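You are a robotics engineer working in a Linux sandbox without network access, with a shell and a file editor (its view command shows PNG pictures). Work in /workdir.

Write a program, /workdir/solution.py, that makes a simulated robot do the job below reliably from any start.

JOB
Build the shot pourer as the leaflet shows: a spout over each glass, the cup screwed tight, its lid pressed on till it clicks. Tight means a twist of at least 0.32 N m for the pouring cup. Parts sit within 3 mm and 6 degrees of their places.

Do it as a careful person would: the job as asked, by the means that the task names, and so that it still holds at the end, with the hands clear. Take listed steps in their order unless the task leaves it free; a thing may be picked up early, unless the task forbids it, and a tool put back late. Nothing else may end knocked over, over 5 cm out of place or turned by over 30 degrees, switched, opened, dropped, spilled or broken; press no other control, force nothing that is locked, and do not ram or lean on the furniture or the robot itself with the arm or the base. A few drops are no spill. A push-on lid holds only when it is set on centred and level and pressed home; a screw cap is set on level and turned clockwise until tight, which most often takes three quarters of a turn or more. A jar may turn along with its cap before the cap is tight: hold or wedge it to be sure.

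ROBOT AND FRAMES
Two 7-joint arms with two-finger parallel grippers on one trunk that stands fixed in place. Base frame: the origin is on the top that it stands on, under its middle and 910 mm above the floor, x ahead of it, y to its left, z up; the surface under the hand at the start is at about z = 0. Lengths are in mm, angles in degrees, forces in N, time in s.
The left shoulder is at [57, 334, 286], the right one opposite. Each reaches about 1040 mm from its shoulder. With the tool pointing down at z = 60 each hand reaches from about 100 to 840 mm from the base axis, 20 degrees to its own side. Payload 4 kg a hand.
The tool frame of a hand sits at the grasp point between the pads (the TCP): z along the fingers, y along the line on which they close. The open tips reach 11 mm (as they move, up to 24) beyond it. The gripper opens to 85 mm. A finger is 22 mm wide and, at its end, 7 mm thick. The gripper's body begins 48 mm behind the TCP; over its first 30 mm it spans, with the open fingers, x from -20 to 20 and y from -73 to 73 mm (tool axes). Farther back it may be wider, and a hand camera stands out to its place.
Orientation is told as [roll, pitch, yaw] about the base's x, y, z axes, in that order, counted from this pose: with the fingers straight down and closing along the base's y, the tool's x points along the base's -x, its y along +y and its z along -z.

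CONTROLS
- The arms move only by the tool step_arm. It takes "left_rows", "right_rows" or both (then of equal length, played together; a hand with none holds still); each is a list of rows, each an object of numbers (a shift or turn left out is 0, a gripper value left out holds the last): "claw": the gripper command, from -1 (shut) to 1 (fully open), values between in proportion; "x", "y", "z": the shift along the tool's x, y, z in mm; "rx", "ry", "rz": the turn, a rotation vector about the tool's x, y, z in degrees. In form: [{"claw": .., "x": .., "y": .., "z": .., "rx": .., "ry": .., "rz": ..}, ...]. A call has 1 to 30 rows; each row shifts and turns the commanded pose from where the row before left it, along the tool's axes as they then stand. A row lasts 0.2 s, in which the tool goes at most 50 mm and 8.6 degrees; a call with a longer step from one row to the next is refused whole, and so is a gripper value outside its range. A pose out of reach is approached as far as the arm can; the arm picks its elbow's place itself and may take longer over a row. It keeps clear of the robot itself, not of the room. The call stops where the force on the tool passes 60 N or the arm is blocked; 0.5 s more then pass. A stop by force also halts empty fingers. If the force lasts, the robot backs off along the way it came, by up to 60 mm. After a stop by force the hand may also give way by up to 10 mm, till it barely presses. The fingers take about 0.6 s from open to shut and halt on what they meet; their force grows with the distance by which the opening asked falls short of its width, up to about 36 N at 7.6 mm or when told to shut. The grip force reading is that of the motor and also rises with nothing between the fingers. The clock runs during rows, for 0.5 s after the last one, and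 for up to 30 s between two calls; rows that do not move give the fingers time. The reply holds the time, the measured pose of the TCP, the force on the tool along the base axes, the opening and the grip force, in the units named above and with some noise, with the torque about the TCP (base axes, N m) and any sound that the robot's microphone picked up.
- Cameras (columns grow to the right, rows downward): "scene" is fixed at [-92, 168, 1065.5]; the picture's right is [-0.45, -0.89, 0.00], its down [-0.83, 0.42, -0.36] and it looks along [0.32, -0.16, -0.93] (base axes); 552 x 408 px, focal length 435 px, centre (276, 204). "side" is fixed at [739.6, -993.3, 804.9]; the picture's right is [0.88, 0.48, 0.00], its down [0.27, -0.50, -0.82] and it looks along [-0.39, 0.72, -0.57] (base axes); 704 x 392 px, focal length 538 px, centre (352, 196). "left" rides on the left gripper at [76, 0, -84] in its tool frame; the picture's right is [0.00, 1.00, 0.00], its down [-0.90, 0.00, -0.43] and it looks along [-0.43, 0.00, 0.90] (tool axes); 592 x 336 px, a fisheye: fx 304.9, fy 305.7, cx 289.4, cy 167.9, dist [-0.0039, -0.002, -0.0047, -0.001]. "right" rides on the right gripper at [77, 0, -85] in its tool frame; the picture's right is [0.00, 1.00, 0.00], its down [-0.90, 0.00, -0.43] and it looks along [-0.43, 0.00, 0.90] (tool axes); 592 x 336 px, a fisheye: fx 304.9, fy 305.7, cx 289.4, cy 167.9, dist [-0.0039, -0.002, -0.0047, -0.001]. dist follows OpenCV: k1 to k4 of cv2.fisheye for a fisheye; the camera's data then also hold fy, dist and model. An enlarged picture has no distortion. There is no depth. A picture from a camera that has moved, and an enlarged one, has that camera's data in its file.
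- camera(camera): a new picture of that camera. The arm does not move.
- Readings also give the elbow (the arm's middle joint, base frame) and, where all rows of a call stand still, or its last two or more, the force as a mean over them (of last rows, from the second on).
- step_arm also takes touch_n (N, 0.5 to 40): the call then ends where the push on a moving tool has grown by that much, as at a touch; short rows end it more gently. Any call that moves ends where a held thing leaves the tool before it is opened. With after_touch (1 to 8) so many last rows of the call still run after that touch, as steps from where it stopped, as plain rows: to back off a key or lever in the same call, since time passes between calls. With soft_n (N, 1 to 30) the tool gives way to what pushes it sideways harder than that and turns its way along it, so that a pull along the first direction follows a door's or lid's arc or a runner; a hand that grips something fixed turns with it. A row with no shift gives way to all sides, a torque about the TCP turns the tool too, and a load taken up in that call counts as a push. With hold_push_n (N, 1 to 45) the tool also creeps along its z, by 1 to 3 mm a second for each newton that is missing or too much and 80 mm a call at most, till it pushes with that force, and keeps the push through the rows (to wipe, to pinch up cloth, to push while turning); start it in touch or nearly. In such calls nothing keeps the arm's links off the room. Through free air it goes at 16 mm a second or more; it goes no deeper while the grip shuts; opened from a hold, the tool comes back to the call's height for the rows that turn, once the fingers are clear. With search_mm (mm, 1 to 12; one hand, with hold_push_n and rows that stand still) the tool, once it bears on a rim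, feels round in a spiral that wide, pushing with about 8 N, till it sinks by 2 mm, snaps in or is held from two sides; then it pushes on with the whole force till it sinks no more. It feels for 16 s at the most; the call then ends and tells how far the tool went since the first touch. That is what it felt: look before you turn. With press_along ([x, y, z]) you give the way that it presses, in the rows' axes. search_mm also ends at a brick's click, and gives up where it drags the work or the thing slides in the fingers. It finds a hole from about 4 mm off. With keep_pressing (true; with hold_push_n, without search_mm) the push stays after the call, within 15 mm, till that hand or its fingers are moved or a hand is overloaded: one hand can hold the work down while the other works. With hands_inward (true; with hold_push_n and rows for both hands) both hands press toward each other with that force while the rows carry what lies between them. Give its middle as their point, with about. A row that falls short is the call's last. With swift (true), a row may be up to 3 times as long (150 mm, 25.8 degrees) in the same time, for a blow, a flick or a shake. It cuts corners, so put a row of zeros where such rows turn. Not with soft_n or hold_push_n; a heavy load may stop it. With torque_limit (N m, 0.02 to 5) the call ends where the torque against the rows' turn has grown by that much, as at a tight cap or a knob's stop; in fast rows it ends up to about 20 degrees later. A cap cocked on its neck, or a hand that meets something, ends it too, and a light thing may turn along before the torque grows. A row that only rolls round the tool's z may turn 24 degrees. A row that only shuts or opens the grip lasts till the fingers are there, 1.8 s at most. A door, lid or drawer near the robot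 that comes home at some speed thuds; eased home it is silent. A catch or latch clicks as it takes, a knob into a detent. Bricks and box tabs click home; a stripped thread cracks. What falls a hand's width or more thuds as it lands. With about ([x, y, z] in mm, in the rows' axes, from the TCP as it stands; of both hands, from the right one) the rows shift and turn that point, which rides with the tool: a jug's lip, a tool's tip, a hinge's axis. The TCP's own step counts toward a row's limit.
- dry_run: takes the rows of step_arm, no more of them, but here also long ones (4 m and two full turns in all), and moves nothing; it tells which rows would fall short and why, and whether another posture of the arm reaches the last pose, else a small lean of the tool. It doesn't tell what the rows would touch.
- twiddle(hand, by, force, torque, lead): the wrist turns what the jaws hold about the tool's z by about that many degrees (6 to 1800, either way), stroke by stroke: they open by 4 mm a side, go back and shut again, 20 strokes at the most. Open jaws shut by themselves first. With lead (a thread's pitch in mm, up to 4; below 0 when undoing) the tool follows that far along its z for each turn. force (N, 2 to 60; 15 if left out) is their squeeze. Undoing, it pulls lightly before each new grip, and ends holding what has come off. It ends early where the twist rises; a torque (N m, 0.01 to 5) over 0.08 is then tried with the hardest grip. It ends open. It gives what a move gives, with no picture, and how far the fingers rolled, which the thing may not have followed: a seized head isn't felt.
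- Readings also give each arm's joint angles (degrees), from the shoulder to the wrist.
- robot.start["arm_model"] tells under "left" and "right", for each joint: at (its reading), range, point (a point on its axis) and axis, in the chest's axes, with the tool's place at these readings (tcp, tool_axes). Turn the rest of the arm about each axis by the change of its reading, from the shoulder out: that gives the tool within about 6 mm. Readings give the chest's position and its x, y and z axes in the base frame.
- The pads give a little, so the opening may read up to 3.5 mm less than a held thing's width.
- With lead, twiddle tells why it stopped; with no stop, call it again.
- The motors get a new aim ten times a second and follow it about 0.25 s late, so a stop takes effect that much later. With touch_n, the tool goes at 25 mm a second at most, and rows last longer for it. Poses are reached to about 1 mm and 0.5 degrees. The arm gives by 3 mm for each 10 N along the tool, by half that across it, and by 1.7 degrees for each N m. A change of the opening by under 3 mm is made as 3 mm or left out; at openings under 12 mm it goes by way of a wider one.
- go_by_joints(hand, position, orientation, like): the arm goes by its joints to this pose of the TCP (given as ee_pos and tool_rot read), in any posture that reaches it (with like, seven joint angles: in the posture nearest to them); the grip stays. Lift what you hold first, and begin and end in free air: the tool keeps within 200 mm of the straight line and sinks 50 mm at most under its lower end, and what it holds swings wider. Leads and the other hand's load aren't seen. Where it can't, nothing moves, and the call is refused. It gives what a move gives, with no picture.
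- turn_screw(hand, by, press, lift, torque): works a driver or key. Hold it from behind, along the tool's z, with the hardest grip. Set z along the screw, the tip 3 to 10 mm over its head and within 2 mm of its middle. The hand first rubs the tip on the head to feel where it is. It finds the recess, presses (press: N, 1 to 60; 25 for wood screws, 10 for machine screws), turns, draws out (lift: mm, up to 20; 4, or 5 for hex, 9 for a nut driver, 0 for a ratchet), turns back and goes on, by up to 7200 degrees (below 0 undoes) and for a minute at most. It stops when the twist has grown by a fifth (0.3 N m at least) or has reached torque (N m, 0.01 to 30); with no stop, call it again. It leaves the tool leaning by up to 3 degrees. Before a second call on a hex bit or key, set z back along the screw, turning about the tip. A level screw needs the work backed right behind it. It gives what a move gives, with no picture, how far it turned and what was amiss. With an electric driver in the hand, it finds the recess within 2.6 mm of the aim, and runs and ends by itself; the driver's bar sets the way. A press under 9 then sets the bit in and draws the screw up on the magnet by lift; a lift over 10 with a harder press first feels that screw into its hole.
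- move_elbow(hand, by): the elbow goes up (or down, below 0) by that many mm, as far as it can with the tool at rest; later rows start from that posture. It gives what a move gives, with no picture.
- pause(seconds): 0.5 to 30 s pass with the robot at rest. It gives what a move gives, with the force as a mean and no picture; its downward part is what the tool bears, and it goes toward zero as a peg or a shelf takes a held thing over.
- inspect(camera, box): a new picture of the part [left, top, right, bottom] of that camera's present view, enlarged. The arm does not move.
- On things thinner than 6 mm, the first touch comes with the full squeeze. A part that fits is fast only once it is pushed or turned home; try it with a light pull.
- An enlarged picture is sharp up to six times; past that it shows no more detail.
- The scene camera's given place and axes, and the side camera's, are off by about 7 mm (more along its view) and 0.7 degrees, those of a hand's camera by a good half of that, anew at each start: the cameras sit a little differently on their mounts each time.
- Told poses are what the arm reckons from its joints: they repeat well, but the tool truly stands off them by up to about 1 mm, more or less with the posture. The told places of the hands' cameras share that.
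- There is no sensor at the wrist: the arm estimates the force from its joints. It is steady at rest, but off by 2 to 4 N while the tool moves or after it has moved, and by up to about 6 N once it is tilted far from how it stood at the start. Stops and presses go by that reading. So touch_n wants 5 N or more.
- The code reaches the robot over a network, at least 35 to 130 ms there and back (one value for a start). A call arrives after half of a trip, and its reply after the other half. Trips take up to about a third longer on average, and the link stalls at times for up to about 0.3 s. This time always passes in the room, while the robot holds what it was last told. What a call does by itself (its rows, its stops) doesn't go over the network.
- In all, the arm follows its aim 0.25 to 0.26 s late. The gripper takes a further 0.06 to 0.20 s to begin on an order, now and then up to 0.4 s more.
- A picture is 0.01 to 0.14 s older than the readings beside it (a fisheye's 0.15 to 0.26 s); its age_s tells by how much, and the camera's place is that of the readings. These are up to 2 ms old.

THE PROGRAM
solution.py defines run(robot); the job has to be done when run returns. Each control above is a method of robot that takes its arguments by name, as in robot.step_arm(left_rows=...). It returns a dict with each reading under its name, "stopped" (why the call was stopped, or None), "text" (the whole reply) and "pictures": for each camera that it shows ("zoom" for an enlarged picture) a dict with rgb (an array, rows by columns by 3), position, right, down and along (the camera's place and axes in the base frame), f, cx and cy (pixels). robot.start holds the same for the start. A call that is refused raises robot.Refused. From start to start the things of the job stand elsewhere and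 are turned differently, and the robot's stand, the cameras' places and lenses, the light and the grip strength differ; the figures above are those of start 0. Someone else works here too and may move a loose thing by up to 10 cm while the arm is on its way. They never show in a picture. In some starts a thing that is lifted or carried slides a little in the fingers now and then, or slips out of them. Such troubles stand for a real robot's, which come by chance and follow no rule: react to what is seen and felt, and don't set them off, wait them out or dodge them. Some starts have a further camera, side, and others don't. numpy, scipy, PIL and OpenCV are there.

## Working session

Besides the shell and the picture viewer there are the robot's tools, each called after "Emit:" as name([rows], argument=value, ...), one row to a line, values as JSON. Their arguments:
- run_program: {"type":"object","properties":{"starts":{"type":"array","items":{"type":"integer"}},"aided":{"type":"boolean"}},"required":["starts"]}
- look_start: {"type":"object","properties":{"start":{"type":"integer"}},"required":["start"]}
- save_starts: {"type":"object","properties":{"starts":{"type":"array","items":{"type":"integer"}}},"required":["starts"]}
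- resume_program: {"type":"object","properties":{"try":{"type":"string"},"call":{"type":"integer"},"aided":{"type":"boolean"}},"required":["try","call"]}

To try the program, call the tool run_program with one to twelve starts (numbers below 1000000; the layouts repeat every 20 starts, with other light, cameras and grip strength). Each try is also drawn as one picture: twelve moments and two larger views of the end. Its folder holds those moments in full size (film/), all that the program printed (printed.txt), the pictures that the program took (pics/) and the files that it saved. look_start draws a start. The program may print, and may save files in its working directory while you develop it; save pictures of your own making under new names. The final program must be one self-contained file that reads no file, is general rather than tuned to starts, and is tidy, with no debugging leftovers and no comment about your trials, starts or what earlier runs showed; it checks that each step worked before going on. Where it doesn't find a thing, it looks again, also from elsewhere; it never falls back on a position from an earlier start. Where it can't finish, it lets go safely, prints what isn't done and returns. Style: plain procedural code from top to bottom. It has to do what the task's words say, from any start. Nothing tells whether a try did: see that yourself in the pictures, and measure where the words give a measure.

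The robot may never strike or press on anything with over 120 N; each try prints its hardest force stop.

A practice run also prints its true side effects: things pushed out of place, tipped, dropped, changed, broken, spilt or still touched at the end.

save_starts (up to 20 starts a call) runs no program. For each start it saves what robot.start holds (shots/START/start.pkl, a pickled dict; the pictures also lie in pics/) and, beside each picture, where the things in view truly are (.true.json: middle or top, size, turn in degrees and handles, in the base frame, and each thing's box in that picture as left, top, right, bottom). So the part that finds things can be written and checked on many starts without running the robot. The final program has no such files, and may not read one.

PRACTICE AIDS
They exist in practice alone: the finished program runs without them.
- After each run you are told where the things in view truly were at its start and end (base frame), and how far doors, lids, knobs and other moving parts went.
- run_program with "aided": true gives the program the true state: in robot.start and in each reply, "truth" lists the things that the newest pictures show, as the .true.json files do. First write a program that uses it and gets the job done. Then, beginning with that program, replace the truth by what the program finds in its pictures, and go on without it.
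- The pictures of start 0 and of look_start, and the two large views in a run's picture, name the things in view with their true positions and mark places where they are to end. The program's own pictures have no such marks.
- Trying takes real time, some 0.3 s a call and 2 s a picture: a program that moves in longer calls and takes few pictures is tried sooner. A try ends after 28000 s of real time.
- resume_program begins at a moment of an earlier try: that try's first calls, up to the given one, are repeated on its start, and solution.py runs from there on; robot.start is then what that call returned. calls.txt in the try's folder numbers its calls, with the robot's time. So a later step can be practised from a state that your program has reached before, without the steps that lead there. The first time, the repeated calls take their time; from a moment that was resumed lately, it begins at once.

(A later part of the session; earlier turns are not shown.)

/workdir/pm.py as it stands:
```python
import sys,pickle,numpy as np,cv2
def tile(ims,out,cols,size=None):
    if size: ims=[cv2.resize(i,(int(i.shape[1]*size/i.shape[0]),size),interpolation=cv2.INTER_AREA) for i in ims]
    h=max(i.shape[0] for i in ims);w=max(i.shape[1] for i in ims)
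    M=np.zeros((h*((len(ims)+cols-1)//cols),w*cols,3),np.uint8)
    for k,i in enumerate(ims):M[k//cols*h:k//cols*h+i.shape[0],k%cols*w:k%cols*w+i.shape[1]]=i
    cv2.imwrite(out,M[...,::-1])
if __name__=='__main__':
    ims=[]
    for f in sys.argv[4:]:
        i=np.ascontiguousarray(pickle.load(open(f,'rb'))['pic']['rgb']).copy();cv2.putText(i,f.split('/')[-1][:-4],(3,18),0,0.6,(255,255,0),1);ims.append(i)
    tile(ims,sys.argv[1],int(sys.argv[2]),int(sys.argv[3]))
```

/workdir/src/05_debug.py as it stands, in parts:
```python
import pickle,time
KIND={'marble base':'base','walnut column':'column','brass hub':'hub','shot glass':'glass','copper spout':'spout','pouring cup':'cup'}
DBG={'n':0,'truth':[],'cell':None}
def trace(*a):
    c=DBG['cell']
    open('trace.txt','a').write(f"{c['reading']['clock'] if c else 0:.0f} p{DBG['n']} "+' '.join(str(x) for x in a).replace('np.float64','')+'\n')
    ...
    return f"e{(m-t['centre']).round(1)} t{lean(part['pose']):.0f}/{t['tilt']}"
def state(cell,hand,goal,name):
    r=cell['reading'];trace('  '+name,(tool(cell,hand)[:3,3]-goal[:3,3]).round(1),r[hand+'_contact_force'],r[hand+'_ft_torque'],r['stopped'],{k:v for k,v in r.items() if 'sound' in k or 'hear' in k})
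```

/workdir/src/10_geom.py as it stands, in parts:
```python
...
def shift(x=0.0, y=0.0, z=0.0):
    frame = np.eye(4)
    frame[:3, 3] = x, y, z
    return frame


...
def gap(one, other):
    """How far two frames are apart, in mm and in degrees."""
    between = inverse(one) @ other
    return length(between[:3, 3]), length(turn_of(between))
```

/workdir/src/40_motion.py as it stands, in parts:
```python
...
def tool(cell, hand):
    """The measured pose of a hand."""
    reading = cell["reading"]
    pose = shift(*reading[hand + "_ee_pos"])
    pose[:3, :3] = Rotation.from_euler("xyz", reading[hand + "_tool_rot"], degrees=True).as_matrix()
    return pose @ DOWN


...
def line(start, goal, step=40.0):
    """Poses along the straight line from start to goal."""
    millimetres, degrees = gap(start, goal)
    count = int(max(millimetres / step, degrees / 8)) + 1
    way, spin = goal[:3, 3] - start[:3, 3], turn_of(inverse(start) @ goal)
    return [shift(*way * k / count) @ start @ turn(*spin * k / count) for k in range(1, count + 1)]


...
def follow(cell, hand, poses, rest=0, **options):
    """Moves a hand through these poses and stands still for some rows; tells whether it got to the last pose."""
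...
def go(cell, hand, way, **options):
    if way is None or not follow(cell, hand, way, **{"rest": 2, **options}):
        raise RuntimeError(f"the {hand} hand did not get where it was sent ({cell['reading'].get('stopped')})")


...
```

```bash
cd /workdir && cat src/50_look.py src/60_plan.py
```

```text
# ---------------------------------------------------------------- looking

def picture_of(cell, hand, box):
    """A view of a part of a hand camera's picture, with the tool's pose at that moment."""
    reply = cell["robot"].inspect(camera=hand, box=[int(edge) for edge in box])
    picture = reply["pictures"]["zoom"]
    told = told_frame(picture)
    pose = told @ inverse(cell["mount"][hand])
    view = prepare(picture, told @ cell["error"][hand], carry(pose, finger_faces(cell["reading"][hand + "_opening"])))
    keep(cell, hand, picture, pose, reply)
    return dict(view, hand=hand, told=told, tool=pose)


def look(cell, hand, points):
    """A view of these points, as far as the middle of a hand camera's picture takes them in."""
    lens = cell["robot"].start["pictures"][hand]
    seen = carry(inverse(tool(cell, hand) @ cell["mount"][hand]), points)
    angles = np.arctan2(length(seen[:, :2]), seen[:, 2])
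    pixels = (lens["cx"], lens["cy"]) + lens["f"] * angles[:, None] * unit(seen[:, :2])
    low, high = np.array([lens["cx"] - 175, 0]), np.array([lens["cx"] + 175, lens["rgb"].shape[0]])
    return picture_of(cell, hand, [*np.clip(pixels.min(axis=0) - 20, low, high - 80),
                                   *np.clip(pixels.max(axis=0) + 20, low + 80, high)])


def around(point, radius):
    return np.array([point + radius * side[:3, 0] for side in SIX])


def camera_over(cell, hand, point, distance, yaw, pitch):
    """The pose from which a hand's camera looks straight at a point."""
    pose = hand_at((0, 0, 0), yaw, pitch)
    return shift(*(point - carry(pose @ cell["mount"][hand], (0, 0, distance)))) @ pose


def nearest_turn(pose, like):
    """That one of a six-sided thing's equal poses which is most like the given one."""
    return min((pose @ side for side in SIX), key=lambda other: gap(other, like)[1])


def find_base(cell, views, screens=()):
    """The base's pose in these views, or None."""
    rough = sorted((hint for view in views for hint in hints(view, ["base"], cell["desk"])), key=lambda hint: -hint["score"])
    fits = [fit(SHAPES["base"], shift(*depth * views[0]["frame"][:3, 2]) @ hint["pose"], views, (8, 8, 8, 1, 1, 4), 4.0, screens)
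            for hint in rough[:2] for depth in (-7, 0, 7)]
    pose, score = max(fits, key=lambda result: result[1], default=(None, 0))
    return pose if score > 0.5 else None


def calibrate(cell):
    """Looks at the base from several sides with each hand: that gives its pose and how each camera truly sits."""
    sights = []
    for hand in SIDE:
        for roll, pitch, distance in ((75, -20, 430), (165, 0, 310), (255, -25, 300), (120, 10, 330)):
            places = [sights[0][1][:3, 3]] if sights else [np.array([340, y, 9]) for y in (0, 200, -200)]
            for place in places:
                yaw = heading(place - cell["shoulder"][hand]) + SIDE[hand] * roll
                travel(cell, hand, *(camera_over(cell, hand, place, distance, yaw, share * pitch) for share in (1, 0)))
                view = look(cell, hand, around(place, 135 if sights else 300))
                pose = find_base(cell, [view])
                if pose is not None:
                    sights.append((view, nearest_turn(pose, sights[0][1] if sights else pose)))
                    break
        if sum(view["hand"] == hand for view, _ in sights) < 2:
            raise RuntimeError("the marble base isn't to be seen")
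    marks = np.array([ring[:3, 3] for ring in RINGS] + [(0, 0, 40)])

    def unpack(numbers):
        base = shift(*numbers[:2], BOARD[2] + numbers[2]) @ turn(z=numbers[3])
        return base, {"left": nudge(numbers[4:10]), "right": nudge(numbers[10:])}

    def misses(numbers):
        base, errors = unpack(numbers)
        pixels = [project(dict(view, frame=view["told"] @ errors[view["hand"]]), carry(base, marks))
                  - project(view, carry(pose, marks)) for view, pose in sights]
        return np.r_[np.ravel(pixels), numbers[2] / 0.5, numbers[4:] / np.tile((4, 4, 7, 0.4, 0.4, 0.4), 2)]

    first = sights[0][1]
    result = least_squares(misses, np.r_[first[:2, 3], 0, heading(first[:3, 0]), np.zeros(12)], loss="soft_l1")
    base, cell["error"] = unpack(result.x)
    trace('cal',len(sights),result.x.round(2),np.std(result.fun).round(2))
    cell["built"] = [{"kind": "base", "pose": base, "score": 1}]


def move_built(cell, change):
    for part in cell["built"]:
        part["pose"] = change @ part["pose"]


def survey(cell):
    """Looks over the whole table with both hands, from other places each time, and lists the loose parts."""
    ahead, aside, height = ((320, 0, 490), (260, 40, 450), (400, -30, 450))[cell["surveys"] % 3]
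    cell["surveys"] += 1
    views = []
    for hand in sorted(SIDE, key=lambda hand: gap(cell["aim"][hand], parking(hand))[0] < 20):
        for y, pitch in ((100, 10), (330, 4)):
            pose = hand_at((0, 0, 0), SIDE[hand] * 90, SURVEY_PITCH * pitch)
            eye = (ahead, cell["desk"][1, 3] / 2 + SIDE[hand] * (y + aside), height)
            pose = shift(*(eye - carry(pose, cell["mount"][hand][:3, 3]))) @ pose
            travel(cell, hand, pose, shift(50) @ pose)
            views += [picture_of(cell, hand, box) for box in ((100, 0, 330, 215), (250, 0, 480, 215))]
    base = cell["built"][0]["pose"]
    screens = faces_of(cell["built"][1:])
    if fit(SHAPES["base"], base, views, (1, 1, 0.3, 0.01, 0.01, 0.5), 2.0, screens)[1] < 0.45:
        found = find_base(cell, views, screens)
        if found is not None:
            found = shift(*found[:2, 3], base[2, 3]) @ turn(z=heading(found[:3, 0]))
            move_built(cell, nearest_turn(found, base) @ inverse(base))
    if cell["surveys"] == 1:
        starts = [shift(base[0, 3] + 100 + x, base[1, 3] + y, base[2, 3]) for x in (-40, 0, 40) for y in (-50, 0, 50)]
        fits = [fit(DESK, start, views, (40, 40, 0.01, 0.01, 0.01, 3), 25.0) for start in starts]
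        cell["desk"] = max(fits, key=lambda result: result[1])[0]
    cell["loose"] = recognise(views, cell["desk"], cell["built"], 1)
    trace('survey',cell["desk"][:2,3].round(),[(p['kind'][:2],int(p['score']*100),*middle(p)[:2].astype(int).tolist(),int(lean(p['pose']))) for p in cell["loose"]])
SURVEY_PITCH = 1


def look_over(cell, view):
    """Brings the loose parts that a view shows up to date; where one is gone, seeks it in the view."""
    kept, gone = [], False
    for part in cell["loose"]:
        others = [other for other in cell["built"] + cell["loose"] if other is not part]
        if share_shown(view, part, faces_of(others)) > 0.9:
            part = best_of([part], [view], others, 1)
        if part["score"] > MATCH:
            kept.append(part)
        else:
            gone = True
            trace('gone',part['kind'],middle(part).round(),part.get('dbg'))
    cell["loose"] = kept + (recognise([view], cell["desk"], cell["built"] + kept, 1) if gone else [])


# ---------------------------------------------------------------- choosing grips and places

ROUND = range(0, 360, 15)
PLAY = 6


def grips(contact, width, yaws, pitches, depths, seats=False):
    """Poses of the tool on a part: leaning by a pitch, with the fingertips so deep beyond a contact point."""
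    return [{"frame": contact @ turn(z=yaw) @ turn(y=pitch) @ DOWN @ shift(z=depth - tip(width)), "width": width,
             "open": min(85, width + 2 * PLAY + 7 * (width > 60)), "seats": seats, "cost": 3 * (max(depths) - depth)}
            for yaw in yaws for pitch in pitches for depth in depths]


def either_way(*angles):
    return [sign * angle for angle in angles for sign in (1, -1)]


GRIPS = {
    "column": grips(shift(z=62), 26, range(30, 360, 60), [0], [13], seats=True)
    + grips(shift(z=62), 26, range(30, 360, 60), either_way(15, 30), [13])
    + grips(shift(z=55), 30, range(0, 360, 60), either_way(45, 60, 75, 90), [9, 4]),
    "hub": grips(shift(z=33), 26, ROUND, [0], [9], seats=True) + grips(shift(z=33), 26, ROUND, either_way(15), [7]),
    "glass": grips(shift(z=52.5), 44, ROUND, [0], [12], seats=True)
    + grips(shift(z=52.5), 44, ROUND, either_way(12, 24, 42, 56, 70, 84, 98), [10]),
    "spout": grips(shift(z=12), 18, (0, 180), [0], [7, 4], seats=True)
    + grips(shift(z=12), 18, (0, 180), either_way(12, 24, 36), [5, 2])
    + grips(shift(24.3, 0, 9), 66, (90, 270), either_way(65, 78, 90, 102, 155), [6, 4, 2.5])
    + [grip for side in (90, -90) for grip in grips(shift(z=9.6) @ turn(x=side), 19, (0, 180), [0, *either_way(12, 24, 36)], [5, 2, -1])],
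    "cup": grips(shift(z=84), 56, ROUND, [0], [12], seats=True) + grips(shift(z=80), 56, ROUND, either_way(20, 53), [12]),
    "lid": grips(shift(z=28), 22, ROUND, [0], [6], seats=True) + grips(shift(z=28), 22, ROUND, either_way(20, 65), [6]),
}

# For each kind: what carries it, its seats on that, and how far it slides in.
SEATS = {
    "column": ("base", [shift(z=18.7)], 21.3),
    "hub": ("base", [shift(z=78.0)], 15.7),
    "glass": ("base", RINGS, 5.1),
    "spout": ("hub", PEGS, 12.8),
    "cup": ("hub", [shift(z=41.8)], 9.2),
    "lid": ("cup", [shift(z=88.0)], 8.0),
}


def built(cell, kind):
    return [part for part in cell["built"] if part["kind"] == kind]


def effort(cell, hand, pose, grip, maps, backs=(0, 25, 50)):
    """What it costs to have the hand at a pose with this grip, and to draw it back from there."""
    cost = strain(cell, hand, pose)
    for back in backs:
        if cost < np.inf:
            cost += crowding(maps, pose @ shift(z=-back), hand_points(grip["width"], grip["open"])) / (1 + back / 25)
    return cost


def seat_options(cell, hand, kind, grip, maps):
    """The free seats for a part in this grip as (cost, pose on its carrier), the cheapest first."""
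    carrier, seats, _ = SEATS[kind]
    carrier, options = built(cell, carrier)[0]["pose"], []
    for seat in seats:
        if all(gap(carrier @ seat, part["pose"])[0] > 10 for part in built(cell, kind)):
            for spin in range(0, 360, SYMMETRY[kind] or 15):
                pose = carrier @ seat @ turn(z=spin) @ grip["frame"]
                inward = 1 - pose[:2, 0] @ unit((carrier @ seat)[:2, 3] - carrier[:2, 3]) if kind == "glass" else 0
                options.append((effort(cell, hand, pose, grip, maps, [0]) + 40 * inward, seat @ turn(z=spin)))
    return sorted((option for option in options if option[0] < np.inf), key=lambda option: option[0])


def free_spots(cell, hand, maps):
    """A few points on the board with much room round them, where this hand works well."""
    bare = abs(maps[0] - cell["desk"][2, 3] - 1) < 0.5
    room = cv2.distanceTransform(bare.astype(np.uint8), cv2.DIST_L2, 5) * GRID
    merit = np.minimum(room, 100) - 0.2 * length(GROUND - (370, SIDE[hand] * 280)) - 1000 * (room < 45)
    spots = []
    while len(spots) < 3 and merit.max() > -500:
        spots.append(np.r_[GROUND[np.unravel_index(merit.argmax(), CELLS)], cell["desk"][2, 3]])
        merit[length(GROUND - spots[-1][:2]) < 50] = -1000
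    return spots


def rest_options(cell, hand, kind, grip, maps, spots):
    """Ways to put a part in this grip down on the board as (cost, pose), the cheapest first.

    Upright is best. A spout rights itself from a small tilt. Lying is good only if the next grip can stand it up."""
    attitudes = [np.eye(4)] + [turn(x=angle) for angle in either_way(20) if kind == "spout"]
    options = []
    for attitude in attitudes + [tipped for tipped in TIPPED[kind] if 45 < lean(tipped) < 120]:
        if not SYMMETRY[kind] or kind == "column" and lean(attitude) > 45:
            spins = [turn(z=spin) for spin in range(0, 360, SYMMETRY[kind] or 15)]
            attitude = min((attitude @ spin for spin in spins), key=lambda turned: round(lean(turned @ grip["frame"] @ DOWN)))
        if lean(attitude @ grip["frame"] @ DOWN) > 70 or abs((attitude @ grip["frame"])[2, 1]) > 0.3:
            continue
        lying, rest = lean(attitude) > 45, stood(kind, attitude)
        rightings = [other for other in GRIPS[kind] if 30 < lean(other["frame"] @ DOWN) < 70
                     and lean(attitude @ other["frame"] @ DOWN) < 55 and abs((attitude @ other["frame"])[2, 1]) < 0.1]
        for pose in (shift(*spot) @ turn(z=yaw) @ rest for spot in spots for yaw in range(0, 360, 30)):
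            cost = effort(cell, hand, pose @ grip["frame"], grip, maps) + 0.5 * lean(attitude)
            if lying and cost < np.inf:
                cost += 200 + min((effort(cell, hand, pose @ other["frame"], other, maps) for other in rightings), default=np.inf)
            options.append((cost, pose))
    return sorted((option for option in options if option[0] < np.inf), key=lambda option: option[0])


def plans_for(cell, part):
    """Ways to take a part as (cost, part, hand, grip): so as to seat it at once or, failing that, to set it aside."""
    maps, plans = height_maps(cell, without=part), []
    for hand in SIDE:
        picks = []
        for grip in GRIPS[part["kind"]]:
            pose = part["pose"] @ grip["frame"]
            if pose[2, 2] < -0.4 and abs(pose[2, 1]) < 0.45:
                distance, angle = gap(cell["aim"][hand], pose)
                picks.append((effort(cell, hand, pose, grip, maps) + grip["cost"] + 0.03 * distance + 0.08 * angle, grip))
        picks = sorted((pick for pick in picks if pick[0] < np.inf), key=lambda pick: pick[0])
        for cost, grip in [pick for pick in picks if pick[1]["seats"]][:6]:
            plans += [(cost + more, part, hand, grip) for more, _ in seat_options(cell, hand, part["kind"], grip, maps)[:1]]
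        if not plans:
            spots = free_spots(cell, hand, maps)
            for cost, grip in picks[:24]:
                plans += [(300 + cost + more, part, hand, grip)
                          for more, _ in rest_options(cell, hand, part["kind"], grip, maps, spots)[:1]]
    return plans


def best_plan(cell, parts):
    """The cheapest plan for one of these parts that the arm can carry out, as (part, hand, grip)."""
    plans = sorted((plan for part in parts for plan in plans_for(cell, part)),
                   key=lambda plan: plan[0] + 100 * plan[1].get("failures", 0) - 50 * plan[1]["score"])
    for cost, part, hand, grip in plans[:12]:
        make_room(cell, hand)
        pose = part["pose"] @ grip["frame"]
        way = route(cell, hand, pose @ shift(z=-50), height_maps(cell))
        if way and in_reach(cell, hand, way + [pose]):
            trace('plan',part['kind'],hand,int(cost),'seat' if grip['seats'] and cost<300 else 'aside',pose[:3,3].round(),'lean',int(lean(pose@DOWN)),'w',grip['width'])
            return part, hand, grip
    raise RuntimeError("no hand can get hold of it" if parts else "none is to be seen")
```

```bash
cd /workdir && cat src/70_work.py src/90_run.py; cat src/0[0-4]*.py; cat dev.py
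```

```text
# ---------------------------------------------------------------- picking and placing

def pick(cell, kind):
    """Looks closely at a loose part of this kind, from two places, and lifts it."""
    part, hand, grip = best_plan(cell, [part for part in cell["loose"] if part["kind"] == kind])
    views = []
    for _ in range(7):
        pose = part["pose"] @ grip["frame"]
        if len(views) > 1 and views[-1]["hand"] == hand and np.less(gap(cell["aim"][hand], pose @ shift(z=-50)), (20, 12)).all():
            break
        place = middle(part)
        if views:
            travel(cell, hand, pose @ shift(z=-50), pose @ shift(z=-65))
            views.append(look(cell, hand, np.vstack([points_of(part), around(place, 35)])))
            others = [other for other in cell["built"] + cell["loose"] if other is not part]
            alone, both = best_of([part], views[-1:], others, 1), best_of([part], views[-2:], others, 2)
            trace(' close',alone.get('dbg'),both.get('dbg'),error(cell,alone),error(cell,both))
            if both["score"] > max(MATCH, 0.75 * alone["score"]):
                part.update(both)
            else:
                views = []
        else:
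            travel(cell, hand, *(pose @ shift(x=x, z=-back) for x, back in ((-70, 140), (0, 140), (0, 90))))
            views = [look(cell, hand, around(place, 150))]
            look_over(cell, views[0])
            near = [other for other in cell["loose"] if other["kind"] == kind and length(middle(other) - place) < 130]
            if not near:
                raise RuntimeError("it is no longer where it was")
            part = min(near, key=lambda other: length(middle(other) - place))
            trace(' high',part.get('dbg'),error(cell,part))
        part, hand, grip = best_plan(cell, [part])
    else:
        raise RuntimeError("it looks different each time")
    part["failures"] = part.get("failures", 0) + 1
    set_fingers(cell, hand, grip["open"])
    go(cell, hand, line(cell["aim"][hand], pose @ shift(z=-35)) + line(pose @ shift(z=-35), pose, 10), rest=0, touch_n=10)
    width = set_fingers(cell, hand, 0)
    trace(' grip',width,gap(tool(cell,hand),pose))
    if abs(width + 1 - grip["width"]) > 5:
        set_fingers(cell, hand, grip["open"])
        raise RuntimeError("the fingers did not close on it")
    cell["loose"] = [other for other in cell["loose"] if other is not part]
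    cell["held"] = {"kind": kind, "hand": hand, "grip": grip, "pose": inverse(grip["frame"])}
    go(cell, hand, line(cell["aim"][hand], raised(cell["aim"][hand], 50), 15))
    look_at_held(cell)


def look_at_held(cell, points=np.zeros((0, 3))):
    """Measures how the held part lies in the fingers, in a view that also takes in these points."""
    held = cell["held"]
    hand, pivot = held["hand"], shift(z=tip(held["grip"]["width"]) - 10)
    view = look(cell, hand, np.vstack([carry(tool(cell, hand), points_of(held)), points]))
    pivot, last = view["tool"] @ pivot, view["tool"] @ held["pose"]
    fits = []
    for swings, slides in (((0, -8, 8), (0, 4, 9)), (either_way(18, 30, 45, 60, 75), (0, 8))):
        for swing in swings:
            for slide in slides:
                start = raised(pivot @ turn(y=swing) @ inverse(pivot) @ last, -slide)
                pose, score = fit(SHAPES[held["kind"]], start, [view], (2, 0.7, 2, 1.5, 4, 4), 3.0, pivot=pivot)
                fits.append((score + 0.02 * (swing == slide == 0), pose))
        score, pose = max(fits, key=lambda result: result[0])
        if score > 0.55:
            break
    change = inverse(pivot) @ pose @ inverse(last) @ pivot
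    trace(' held',round(score,2),change[:3,3].round(1),turn_of(change).round(1),error(cell,dict(held,pose=pose)))
    if score < 0.35:
        raise RuntimeError("what the hand holds can't be made out")
    held["pose"] = inverse(view["tool"]) @ pose
    return view


def held_grip(cell):
    """The grip as it is now."""
    return dict(cell["held"]["grip"], frame=inverse(cell["held"]["pose"]))


def line_up(cell, hand, goal):
    """Comes down on a pose till the hand stands on it closely; always from above, as friction then acts alike."""
    for _ in range(5):
        miss = goal @ inverse(tool(cell, hand))
        aim = miss @ cell["aim"][hand]
        go(cell, hand, line(cell["aim"][hand], raised(aim, 6), 20) + [raised(aim, 3), aim], rest=0)
        foot = carry(tool(cell, hand), cell["held"]["pose"][:3, 3]) - carry(goal, cell["held"]["pose"][:3, 3])
        trace('  line',foot.round(2),turn_of(tool(cell,hand)@inverse(goal)).round(2))
        if length(foot[:2]) < 0.3 and abs(foot[2]) < 1:
            break


def let_go(cell):
    held = cell["held"]
    set_fingers(cell, held["hand"], held["grip"]["open"])
    cell["held"] = None
    aim = cell["aim"][held["hand"]]
    go(cell, held["hand"], line(aim, aim @ shift(z=-50), 20))


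def set_aside(cell):
    """Puts the held part down on a free spot of the board, upright if that can be done."""
    held, maps = cell["held"], height_maps(cell)
    hand, grip = held["hand"], held_grip(cell)
    options = [pose for _, pose in rest_options(cell, hand, held["kind"], grip, maps, free_spots(cell, hand, maps))[:10]]
    rest = options[travel(cell, hand, *(raised(pose @ grip["frame"], 35) for pose in options))]
    look_at_held(cell)
    goal = rest @ inverse(held["pose"])
    go(cell, hand, line(cell["aim"][hand], raised(goal, 12), 15), rest=0)
    follow(cell, hand, line(cell["aim"][hand], raised(goal, -5), 3), touch_n=6)
    trace(' aside',rest[:3,3].round(),int(lean(rest)),'tool',int(lean(goal@DOWN)),(tool(cell,hand)[2,3]-goal[2,3]).round(1),cell['reading']['stopped'])
    if lean(rest) < 45:
        rest = shift(*rest[:2, 3], cell["desk"][2, 3]) @ turn(z=heading(rest[:3, 0]))
    let_go(cell)
    cell["loose"].append({"kind": held["kind"], "pose": rest, "score": 1})


def refit_carrier(cell, kind, view, screens=()):
    """The pose of the built part of this kind, as a view shows it."""
    part = built(cell, kind)[0]
    screens = faces_of([other for other in cell["built"] if other is not part]) + list(screens)
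    tilt = 0.1 if kind == "base" else 0.5
    pose, score = fit(SHAPES[kind], part["pose"], [view], (2, 2, 1, tilt, tilt, 1.5), 3.0, screens)
    trace(' carrier',kind,round(score,2),(pose[:3,3]-part['pose'][:3,3]).round(2),turn_of(pose@inverse(part['pose'])).round(2))
    if score < 0.4:
        raise RuntimeError(f"the {kind} isn't where it was")
    return pose


def seat(cell):
    """Sets the held part on a free seat and presses it home."""
    held = cell["held"]
    kind, hand = held["kind"], held["hand"]
    carrier, _, depth = SEATS[kind]
    options = [pose for _, pose in seat_options(cell, hand, kind, held_grip(cell), height_maps(cell))[:8]]
    back = {"hub": 55, "cup": 60, "lid": 30, "column": 10}.get(kind, 0)
    hovers = [raised(built(cell, carrier)[0]["pose"] @ pose @ inverse(held["pose"]), depth + 22) @ shift(-back) for pose in options]
    place = options[travel(cell, hand, *hovers)]
    view = look_at_held(cell, points_of(built(cell, carrier)[0]))
    anchor = refit_carrier(cell, carrier, view, faces_of([dict(held, pose=view["tool"] @ held["pose"])]))
    goal = anchor @ place @ inverse(held["pose"])
    go(cell, hand, line(cell["aim"][hand], raised(goal, depth + 15), 20), rest=0)
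    line_up(cell, hand, raised(goal, depth + 3))
    aim = cell["aim"][hand]
    follow(cell, hand, line(aim, raised(aim, -depth - 8), 3), touch_n=8)
    state(cell,hand,goal,'touch')
    if tool(cell, hand)[2, 3] - goal[2, 3] > depth - 3 and kind != 'cup':
        follow(cell, hand, [cell["aim"][hand]], hold_push_n=15, search_mm=3)
        state(cell,hand,goal,'search')
    if kind == "cup":
        screw(cell, hand, goal)
    else:
        follow(cell, hand, [cell["aim"][hand]], rest=5, hold_push_n=40 if kind == "lid" else 15)
        state(cell,hand,goal,'press')
    let_go(cell)
    part = {"kind": kind, "pose": anchor @ place, "score": 1}
    view = look(cell, hand, np.vstack([points_of(part), points_of(built(cell, carrier)[0])]))
    anchor = refit_carrier(cell, carrier, view, faces_of([part]))
    pose, score = fit(SHAPES[kind], anchor @ place, [view], (2, 2, 2, 2, 2, 3), 3.0, faces_of(cell["built"]))
    off = inverse(anchor @ place) @ pose
    trace(' seated',kind,round(score,2),off[:3,3].round(1),turn_of(off).round(1),error(cell,dict(part,pose=pose)))
    cell["built"].append(dict(part, pose=built(cell, carrier)[0]["pose"] @ place @ off))


def screw(cell, hand, goal):
    for _ in range(3):
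        reply = note(cell, cell["robot"].twiddle(hand=hand, by=360, force=30, torque=0.45, lead=2.0))
        cell["aim"][hand] = tool(cell, hand)
        state(cell,hand,goal,'twiddle');trace(reply['text'][:500])
        if reply["stopped"]:
            break


# ---------------------------------------------------------------- the job

def run(robot):
    cell = {"robot": robot, "reading": robot.start, "built": [], "loose": [], "held": None, "surveys": 0,
            "desk": shift(440, 0, BOARD[2]), "error": {hand: np.eye(4) for hand in SIDE}}
    cell["shoulder"] = {hand: np.add(robot.start["arm_model"][hand]["point"][1], robot.start["chest position"]) for hand in SIDE}
    cell["aim"] = {hand: tool(cell, hand) for hand in SIDE}
    cell["mount"] = {hand: inverse(tool(cell, hand)) @ told_frame(robot.start["pictures"][hand]) for hand in SIDE}
    calibrate(cell)
    survey(cell)
    for kind, count in COUNTS.items():
        while len(built(cell, kind)) < count:
            pick(cell, kind)
            if cell["held"]["grip"]["seats"] and seat_options(cell, cell["held"]["hand"], kind, held_grip(cell), height_maps(cell)):
                seat(cell)
            else:
                set_aside(cell)
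    for hand in SIDE:
        make_room(cell, hand)
import pickle,glob,sys,json,time
for f in sorted(glob.glob('/workdir/src/[0-9]*.py')): exec(compile(open(f).read(),f,'exec'))
from pm import tile
np.set_printoptions(precision=2,suppress=True,linewidth=160)
def load(f,cal=None):
    d=pickle.load(open(f,'rb'));T=told_frame(d['pic'])
    v=prepare(d['pic'],T@cal[d['hand']] if cal else T,np.zeros((0,4,3)));v['rgb']=d['pic']['rgb'];v['told']=T;v['hand']=d['hand'];v['d']=d;v['name']=f
    return v
def draw(v,items,up=1,col=(0,255,255)):
    im=cv2.resize(np.ascontiguousarray(v['rgb']),None,fx=up,fy=up,interpolation=cv2.INTER_CUBIC)
    for sh,T in items:
        e=visible_edges(v,sh,T)
        for p in project(v,carry(T,e[:,:3])):
            cv2.circle(im,tuple(np.round(((p+.5)*up-.5)*16).astype(int)),14,col,-1,cv2.LINE_AA,4)
    return im
def geofit(build,g,views,posef,q,camf=None,reach=(3,2,1.5,1,.7,.5,.5,.4,.4,.4),prior=30):
    """fit dims g (dict) and extra params q; build(g)->shape; posef(q,i)->pose; camf(q,i)->frame"""
    names=list(g);x=np.array([g[n] for n in names]+list(q),float);k=len(names);x0=x.copy()
    for w in reach:
        mk=lambda x:build(dict(zip(names,x[:k])))
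        sh=mk(x);sh['edges']=np.c_[sh['edges'],np.arange(len(sh['edges']))]
        shs=[mk(x+0.001*np.eye(len(x))[j]) if j<k else sh for j in range(len(x))]
        J=[];O=[];W=[]
        for i,v in enumerate(views):
            if camf:v['frame']=camf(x[k:],i)
            T=posef(x[k:],i);e=visible_edges(v,sh,T);idx=e[:,-1].astype(int)
            sc=v['f']/length(T[:3,3]-v['frame'][:3,3])
            px,n,o,s=find_edges(v,e,T,max(1.2,w*sc));Jv=[]
            for j in range(len(x)):
                xx=x+0.001*np.eye(len(x))[j];vv=dict(v)
                if camf:vv['frame']=camf(xx[k:],i)
                E=shs[j]['edges'] if len(shs[j]['edges'])==len(sh['edges']) else sh['edges']
                Jv.append(np.sum((project(vv,carry(posef(xx[k:],i),E[idx,:3]))-px)*n,1)/0.001/sc)
            J.append(np.array(Jv).T);O.append(o/sc);W.append(s)
        J=np.vstack(J);O=np.concatenate(O);W=np.concatenate(W);st=np.zeros(len(x))
        for it in range(4):
            ww=W/(1+((O-J@st)/(0.7*w))**2)**2
            pr=np.r_[np.full(k,5.),np.broadcast_to(prior,len(x)-k)];A=J.T*ww@J+np.diag(1/pr**2)
            st=np.linalg.solve(A,J.T@(ww*O)-(x-np.r_[x0[:k],np.where(pr[k:]<1,0,x0[k:])])/pr**2)
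        x+=st
    print({n:round(a,2) for n,a in zip(names,x.tolist())},x[k:k+15] if names else '','rms',np.sqrt(np.sum(ww*(O-J@st)**2)/ww.sum()).round(3))
    if camf:
        for i,v in enumerate(views):v['frame']=camf(x[k:],i)
    return dict(zip(names,x[:k])),x[k:]

def multi(build,g,V,T0,free=(30,30,30,.001,.001,30),reach=(3,2,1.5,1.5,1,1,.7,.5,.5,.4,.4),pre=True):
    n=len(V)
    posef=lambda q,i:shift(*q[6+3*i:9+3*i])@T0@nudge(q[:6])
    pr=np.r_[free,np.full(3*n,.6)]
    q=np.zeros(6+3*n)
    if pre:_,q=geofit(lambda _:build(g),{},V,posef,q,reach=(4,3,3,2,2),prior=pr)
    g,q=geofit(build,g,V,posef,q,reach=reach,prior=pr)
    print('pose',(T0@nudge(q[:6]))[:3,3],turn_of(T0@nudge(q[:6])))
    return g,[draw(v,[(build(g),posef(q,i))]) for i,v in enumerate(V)]

KIND={'marble base':'base','walnut column':'column','brass hub':'hub','shot glass':'glass','copper spout':'spout','pouring cup':'cup'}
def survey_views(s,run='007'):
    d=pickle.load(open(f'/workdir/runs/{run}_start{s}/survey.pkl','rb'));V=[]
    for w in d['views']:
        v=prepare(w['pic'],told_frame(w['pic']),carry(w['tool'],finger_faces(85)));v['rgb']=w['pic']['rgb'];v['hand']=w['hand'];v['told']=v['frame'];V.append(v)
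    return V,d['truth']
def mid(kind,T):
    p=SHAPES[kind]['skin'][:,:3];return carry(T,(p.min(0)+p.max(0))/2)

def pv(run,n):
    d=pickle.load(open(glob.glob(f'/workdir/runs/{run}/p{n}.pkl')[0],'rb'));c=d['cell'];h=d['hand'];T=told_frame(d['pic'])
    v=prepare(d['pic'],T@c['error'][h],carry(d['tool'],finger_faces(c['reading'][h+'_opening'])))
    return dict(v,rgb=d['pic']['rgb'],hand=h,told=T,tool=d['tool'],cell=c,truth=d['truth'])cat: 'src/0[0-4]*.py': No such file or directory
```

```bash
cd /workdir && sed -i 's/((75, -20, 430), (165, 0, 310), (255, -25, 300), (120, 10, 330))/((75, 15, 430), (165, 0, 310), (255, 20, 300), (120, -10, 330))/; s/SURVEY_PITCH \* pitch/pitch/; /^SURVEY_PITCH = 1/d' src/50_look.py && sh build.sh && grep -n "SURVEY_PITCH\|75, 15" solution.py; cat build.sh; python -c "import solution"
```

```text
795:        for roll, pitch, distance in ((75, 15, 430), (165, 0, 310), (255, 20, 300), (120, -10, 330)):
cat src/[0-9]*.py > solution.py; python -m py_compile solution.py
```

Emit:
run_program(starts=[0], aided=true)

```text
start 0: the program crashed; ended at 116 s after 70 calls; force stops 0; side effects: none; picture: runs/008_start0/film.png
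truly, at the start (base frame, mm): marble base middle [339.0, 20.0, 29.0], turned -90.0 degrees; walnut column middle [530.0, 349.0, 47.0], turned 139.0 degrees; brass hub middle [304.0, 395.0, 35.0], turned -90.0 degrees; shot glass middle [172.0, 137.0, 37.0], turned 107.0 degrees; copper spout middle [169.0, 0.0, 15.0], turned 31.0 degrees; shot glass middle [279.0, 211.0, 37.0], turned 107.0 degrees; copper spout middle [290.0, -376.0, 19.0], turned -40.0 degrees; shot glass middle [407.0, 406.0, 37.0], turned -109.0 degrees; copper spout middle [179.0, -156.0, 19.0], turned -51.0 degrees; shot glass middle [533.0, 287.0, 37.0], turned -101.0 degrees; copper spout middle [194.0, -317.0, 19.0], turned 101.0 degrees; shot glass middle [355.0, 196.0, 37.0], turned -79.0 degrees; copper spout middle [294.0, -205.0, 19.0], turned -157.0 degrees; shot glass middle [455.0, 282.0, 37.0], turned -156.0 degrees; copper spout middle [368.0, -375.0, 19.0], turned -123.0 degrees; pouring cup middle [430.0, -196.0, 57.0], turned 82.0 degrees
truly, at the end (base frame, mm): marble base middle [340.0, 20.0, 29.0], turned -90.0 degrees; walnut column middle [339.0, 20.0, 67.0], turned 150.0 degrees; brass hub middle [305.0, 395.0, 35.0], turned -90.0 degrees; shot glass middle [172.0, 137.0, 37.0], turned 107.0 degrees; copper spout middle [169.0, 0.0, 15.0], turned 31.0 degrees; shot glass middle [279.0, 211.0, 37.0], turned 107.0 degrees; copper spout middle [290.0, -376.0, 19.0], turned -40.0 degrees; shot glass middle [407.0, 406.0, 37.0], turned -109.0 degrees; copper spout middle [179.0, -156.0, 19.0], turned -50.0 degrees; shot glass middle [533.0, 287.0, 37.0], turned -101.0 degrees; copper spout middle [194.0, -317.0, 19.0], turned 101.0 degrees; shot glass middle [355.0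, 196.0, 37.0], turned -79.0 degrees; copper spout middle [294.0, -205.0, 19.0], turned -157.0 degrees; shot glass middle [455.0, 282.0, 37.0], turned -156.0 degrees; copper spout middle [368.0, -375.0, 19.0], turned -123.0 degrees; pouring cup middle [430.0, -196.0, 57.0], turned 83.0 degrees
Traceback (most recent call last):
  File "solution.py", line 1195, in run
    seat(cell)
    ~~~~^^^^^^
  File "solution.py", line 1162, in seat
    let_go(cell)
    ~~~~~~^^^^^^
  File "solution.py", line 1105, in let_go
    go(cell, held["hand"], line(aim, aim @ shift(z=-50), 20))
    ~~^^^^^^^^^^^^^^^^^^^^^^^^^^^^^^^^^^^^^^^^^^^^^^^^^^^^^^^
  File "solution.py", line 728, in go
    raise RuntimeError(f"the {hand} hand did not get where it was sent ({cell['reading'].get('stopped')})")
RuntimeError: the left hand did not get where it was sent (None)
```

```bash
cd /workdir && cat runs/008_start0/trace.txt; tail -12 runs/008_start0/calls.txt | cut -c1-400
```

```text
50 p8 cal 8 [ 3.3942e+02  2.0300e+01  1.5900e+00  3.0220e+01  9.5000e-01 -3.9000e-01
 -1.2770e+01  3.0000e-02 -5.0000e-02  1.4000e-01  9.0000e-01 -3.4400e+00
 -5.2000e+00  2.4000e-01  4.1000e-01 -2.0000e-02] 0.42
66 p16 survey [443.  21.] [('hu', 84, 305, 395, 1), ('cu', 70, 430, -195, 0), ('sp', 78, 369, -372, 0), ('sp', 75, 166, -4, 10), ('sp', 86, 175, -153, 8), ('sp', 80, 287, -373, 0), ('sp', 73, 195, -317, 0), ('sp', 88, 294, -202, 3), ('co', 83, 531, 349, 0), ('li', 75, 466, -325, 2), ('gl', 90, 535, 287, 0), ('gl', 92, 172, 136, 0), ('gl', 92, 456, 282, 0), ('gl', 92, 407, 406, 0), ('gl', 92, 279, 210, 0), ('gl', 90, 355, 196, 0)]
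66 p16 plan column left 13 seat [531. 350.  83.] lean 0 w 26
86 p17  high (0.89, 0.91) e[0.3 0.2 1.3] t0/0
86 p17 plan column left 4 seat [530. 349.  83.] lean 0 w 26
89 p18  close (0.89, 0.9) (0.86, 0.91) e[-0.   0.2  1.3] t0/0 e[-0.   0.1  1.5] t0/0
89 p18 plan column left 1 seat [530. 349.  84.] lean 0 w 26
96 p18  grip 25.9 ((0.5999980327248808), (0.17160572739166016))
98 p19  held 0.86 [-0.1  0.7 -0.3] [0.5 0.1 0.4] e[-0.2  0.8  1.6] t1/1
102 p20  held 0.72 [-0.2  0.1  0.4] [ 0.1  0.1 -0.4] e[0.1 0.4 1.6] t0/0
102 p20  carrier base 0.93 [0.55 0.1  0.37] [ 0.01 -0.03 -0.03]
104 p20   line [-0.37 -0.13  1.62] [-0.13  0.12 -0.22]
105 p20   line [-0.07 -0.33 -0.48] [-0.13  0.12 -0.22]
106 p20   line [-0.27 -0.34  0.12] [-0.13  0.11  0.28]
108 p20   line [-0.22  0.46 -0.58] [ 0.33 -0.08 -0.22]
109 p20   line [-0.37 -0.54  0.02] [-0.13  0.11  0.28]
112 p20   touch [-1.1 -0.3  0.8] [-0.2, 1.3, 0.5] [0.03, 0.05, 0.15] stopped in row 10 (left hand): the force on the tool changed by as much as was asked; the commanded pose now lies on the row's line, as far along as the tool got {}
113 p20   press [-0.8 -0.6  0.8] [-3.4, 2.4, 13.1] [0.09, 0.03, 0.16] None {}
59 101.8 s step_arm
60 101.9 s inspect
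61 103.0 s step_arm
62 104.1 s step_arm
63 105.3 s step_arm
64 106.4 s step_arm
65 107.6 s step_arm
66 108.7 s step_arm
67 111.5 s step_arm
68 113.3 s step_arm
69 114.7 s step_arm
70 116.3 s step_arm
```

View /workdir/runs/008_start0/film.png

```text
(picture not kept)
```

```bash
cd /workdir && python - <<'E'
import re
s=open('src/40_motion.py').read()
s=s.replace('''    if way is None or not follow(cell, hand, way, **{"rest": 2, **options}):
        raise''','''    options = {"rest": 2, **options}
    arrived = way is not None and follow(cell, hand, way, **options)
    if way and not arrived and not cell["reading"]["stopped"] and gap(cell["aim"][hand], way[-1])[0] < 20:
        trace('  again',(cell['aim'][hand]-way[-1])[:3,3].round(1))
        arrived = follow(cell, hand, line(cell["aim"][hand], way[-1], 10), **options)
    if not arrived:
        raise''')
open('src/40_motion.py','w').write(s)
s=open('src/05_debug.py').read()
s=s.replace("import pickle,time\n","import pickle,time\nimport numpy as np\nnp.set_printoptions(suppress=True,linewidth=250)\n")
s=s[:s.index('def state(')]+'''def state(cell,hand,goal,name):
    r=cell['reading'];trace('  '+name,(tool(cell,hand)[:3,3]-goal[:3,3]).round(1),r[hand+'_contact_force'],r[hand+'_ft_torque'],r[hand+'_opening'],(r['stopped'] or '')[:90].replace('the force on the tool changed by as much as was asked','TOUCH'),{k:v for k,v in r.items() if not k.startswith(('left','right','chest')) and k not in('truth','pictures','text','stopped','clock')} or '')
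    open('texts.txt','a').write(f"== {name} {r['clock']}\\n"+r['text']+'\\n')
'''
open('src/05_debug.py','w').write(s)
s=open('src/60_plan.py').read()
s=s.replace('[shift(z=18.7)], 21.3','[shift(z=20.0)], 20.0').replace('[shift(z=78.0)], 15.7','[shift(z=79.3)], 15.7')
open('src/60_plan.py','w').write(s)
E
sh build.sh
```

```text
(no output)
```

Emit:
run_program(starts=[0,2], aided=true)

```text
start 0: the program crashed; ended at 487 s after 326 calls; force stops 0; side effects: none; picture: runs/009_start0/film.png
truly, at the start (base frame, mm): marble base middle [339.0, 20.0, 29.0], turned -90.0 degrees; walnut column middle [530.0, 349.0, 47.0], turned 139.0 degrees; brass hub middle [304.0, 395.0, 35.0], turned -90.0 degrees; shot glass middle [172.0, 137.0, 37.0], turned 107.0 degrees; copper spout middle [169.0, 0.0, 15.0], turned 31.0 degrees; shot glass middle [279.0, 211.0, 37.0], turned 107.0 degrees; copper spout middle [290.0, -376.0, 19.0], turned -40.0 degrees; shot glass middle [407.0, 406.0, 37.0], turned -109.0 degrees; copper spout middle [179.0, -156.0, 19.0], turned -51.0 degrees; shot glass middle [533.0, 287.0, 37.0], turned -101.0 degrees; copper spout middle [194.0, -317.0, 19.0], turned 101.0 degrees; shot glass middle [355.0, 196.0, 37.0], turned -79.0 degrees; copper spout middle [294.0, -205.0, 19.0], turned -157.0 degrees; shot glass middle [455.0, 282.0, 37.0], turned -156.0 degrees; copper spout middle [368.0, -375.0, 19.0], turned -123.0 degrees; pouring cup middle [430.0, -196.0, 57.0], turned 82.0 degrees
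truly, at the end (base frame, mm): marble base middle [340.0, 20.0, 29.0], turned -90.0 degrees; walnut column middle [340.0, 20.0, 66.0], turned 150.0 degrees; brass hub middle [340.0, 20.0, 113.0], turned -30.0 degrees; shot glass middle [254.0, 71.0, 57.0], turned 169.0 degrees; copper spout middle [169.0, 0.0, 15.0], turned 31.0 degrees; shot glass middle [339.0, 119.0, 57.0], turned -70.0 degrees; copper spout middle [291.0, -376.0, 19.0], turned -40.0 degrees; shot glass middle [338.0, -78.0, 57.0], turned -79.0 degrees; copper spout middle [376.0, 333.0, 19.0], turned -2.0 degrees; shot glass middle [255.0, -30.0, 57.0], turned -146.0 degrees; copper spout middle [194.0, -317.0, 19.0], turned 101.0 degrees; shot glass middle [425.0, 70.0, 57.0], turned -49.0 degrees; copper spout middle [294.0, -205.0, 19.0], turned -157.0 degrees; shot glass middle [426.0, -28.0, 57.0], turned 144.0 degrees; copper spout middle [339.0, 89.0, 118.0], turned 90.0 degrees; pouring cup middle [430.0, -196.0, 57.0], turned 83.0 degrees
Traceback (most recent call last):
  File "solution.py", line 1201, in run
    pick(cell, kind)
    ~~~~^^^^^^^^^^^^
  File "solution.py", line 1060, in pick
    raise RuntimeError("the fingers did not close on it")
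RuntimeError: the fingers did not close on it

start 2: the program crashed; ended at 557 s after 371 calls; force stops 0; side effects: none; picture: runs/009_start2/film.png
truly, at the start (base frame, mm): marble base middle [339.0, 20.0, 29.0], turned -90.0 degrees; walnut column middle [512.0, 305.0, 47.0], turned 77.0 degrees; brass hub middle [298.0, 413.0, 35.0], turned 83.0 degrees; shot glass middle [198.0, 235.0, 37.0], turned 32.0 degrees; copper spout middle [135.0, 58.0, 15.0], turned 163.0 degrees; shot glass middle [99.0, 155.0, 28.0], turned -39.0 degrees; copper spout middle [161.0, -184.0, 15.0], turned 63.0 degrees; shot glass middle [315.0, 212.0, 37.0], turned -13.0 degrees; copper spout middle [276.0, -281.0, 19.0], turned 122.0 degrees; shot glass middle [453.0, 346.0, 37.0], turned 167.0 degrees; copper spout middle [204.0, -282.0, 19.0], turned 56.0 degrees; shot glass middle [374.0, 301.0, 37.0], turned -1.0 degrees; copper spout middle [510.0, -294.0, 19.0], turned -2.0 degrees; shot glass middle [493.0, 412.0, 37.0], turned -81.0 degrees; copper spout middle [342.0, -261.0, 19.0], turned 85.0 degrees; pouring cup middle [450.0, -205.0, 57.0], turned -90.0 degrees
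truly, at the end (base frame, mm): marble base middle [340.0, 20.0, 29.0], turned -90.0 degrees; walnut column middle [340.0, 20.0, 67.0], turned 89.0 degrees; brass hub middle [340.0, 20.0, 113.0], turned 89.0 degrees; shot glass middle [340.0, -79.0, 59.0], turned -147.0 degrees; copper spout middle [368.0, 276.0, 19.0], turned 60.0 degrees; shot glass middle [341.0, 119.0, 57.0], turned -39.0 degrees; copper spout middle [161.0, -184.0, 15.0], turned 63.0 degrees; shot glass middle [426.0, 69.0, 57.0], turned 61.0 degrees; copper spout middle [276.0, -281.0, 19.0], turned 122.0 degrees; shot glass middle [425.0, -27.0, 57.0], turned -106.0 degrees; copper spout middle [204.0, -282.0, 19.0], turned 56.0 degrees; shot glass middle [254.0, -28.0, 57.0], turned 179.0 degrees; copper spout middle [510.0, -294.0, 19.0], turned -2.0 degrees; shot glass middle [255.0, 67.0, 57.0], turned 114.0 degrees; copper spout middle [341.0, 89.0, 116.0], turned 89.0 degrees; pouring cup middle [450.0, -205.0, 57.0], turned -90.0 degrees
Traceback (most recent call last):
  File "solution.py", line 1201, in run
    pick(cell, kind)
    ~~~~^^^^^^^^^^^^
  File "solution.py", line 1063, in pick
    go(cell, hand, line(cell["aim"][hand], raised(cell["aim"][hand], 50), 15))
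    ~~^^^^^^^^^^^^^^^^^^^^^^^^^^^^^^^^^^^^^^^^^^^^^^^^^^^^^^^^^^^^^^^^^^^^^^^^
  File "solution.py", line 736, in go
    raise RuntimeError(f"the {hand} hand did not get where it was sent ({cell['reading'].get('stopped')})")
RuntimeError: the left hand did not get where it was sent (stopped in row 5 (left hand): the held thing left the tool; the commanded pose is now the measured one)
```

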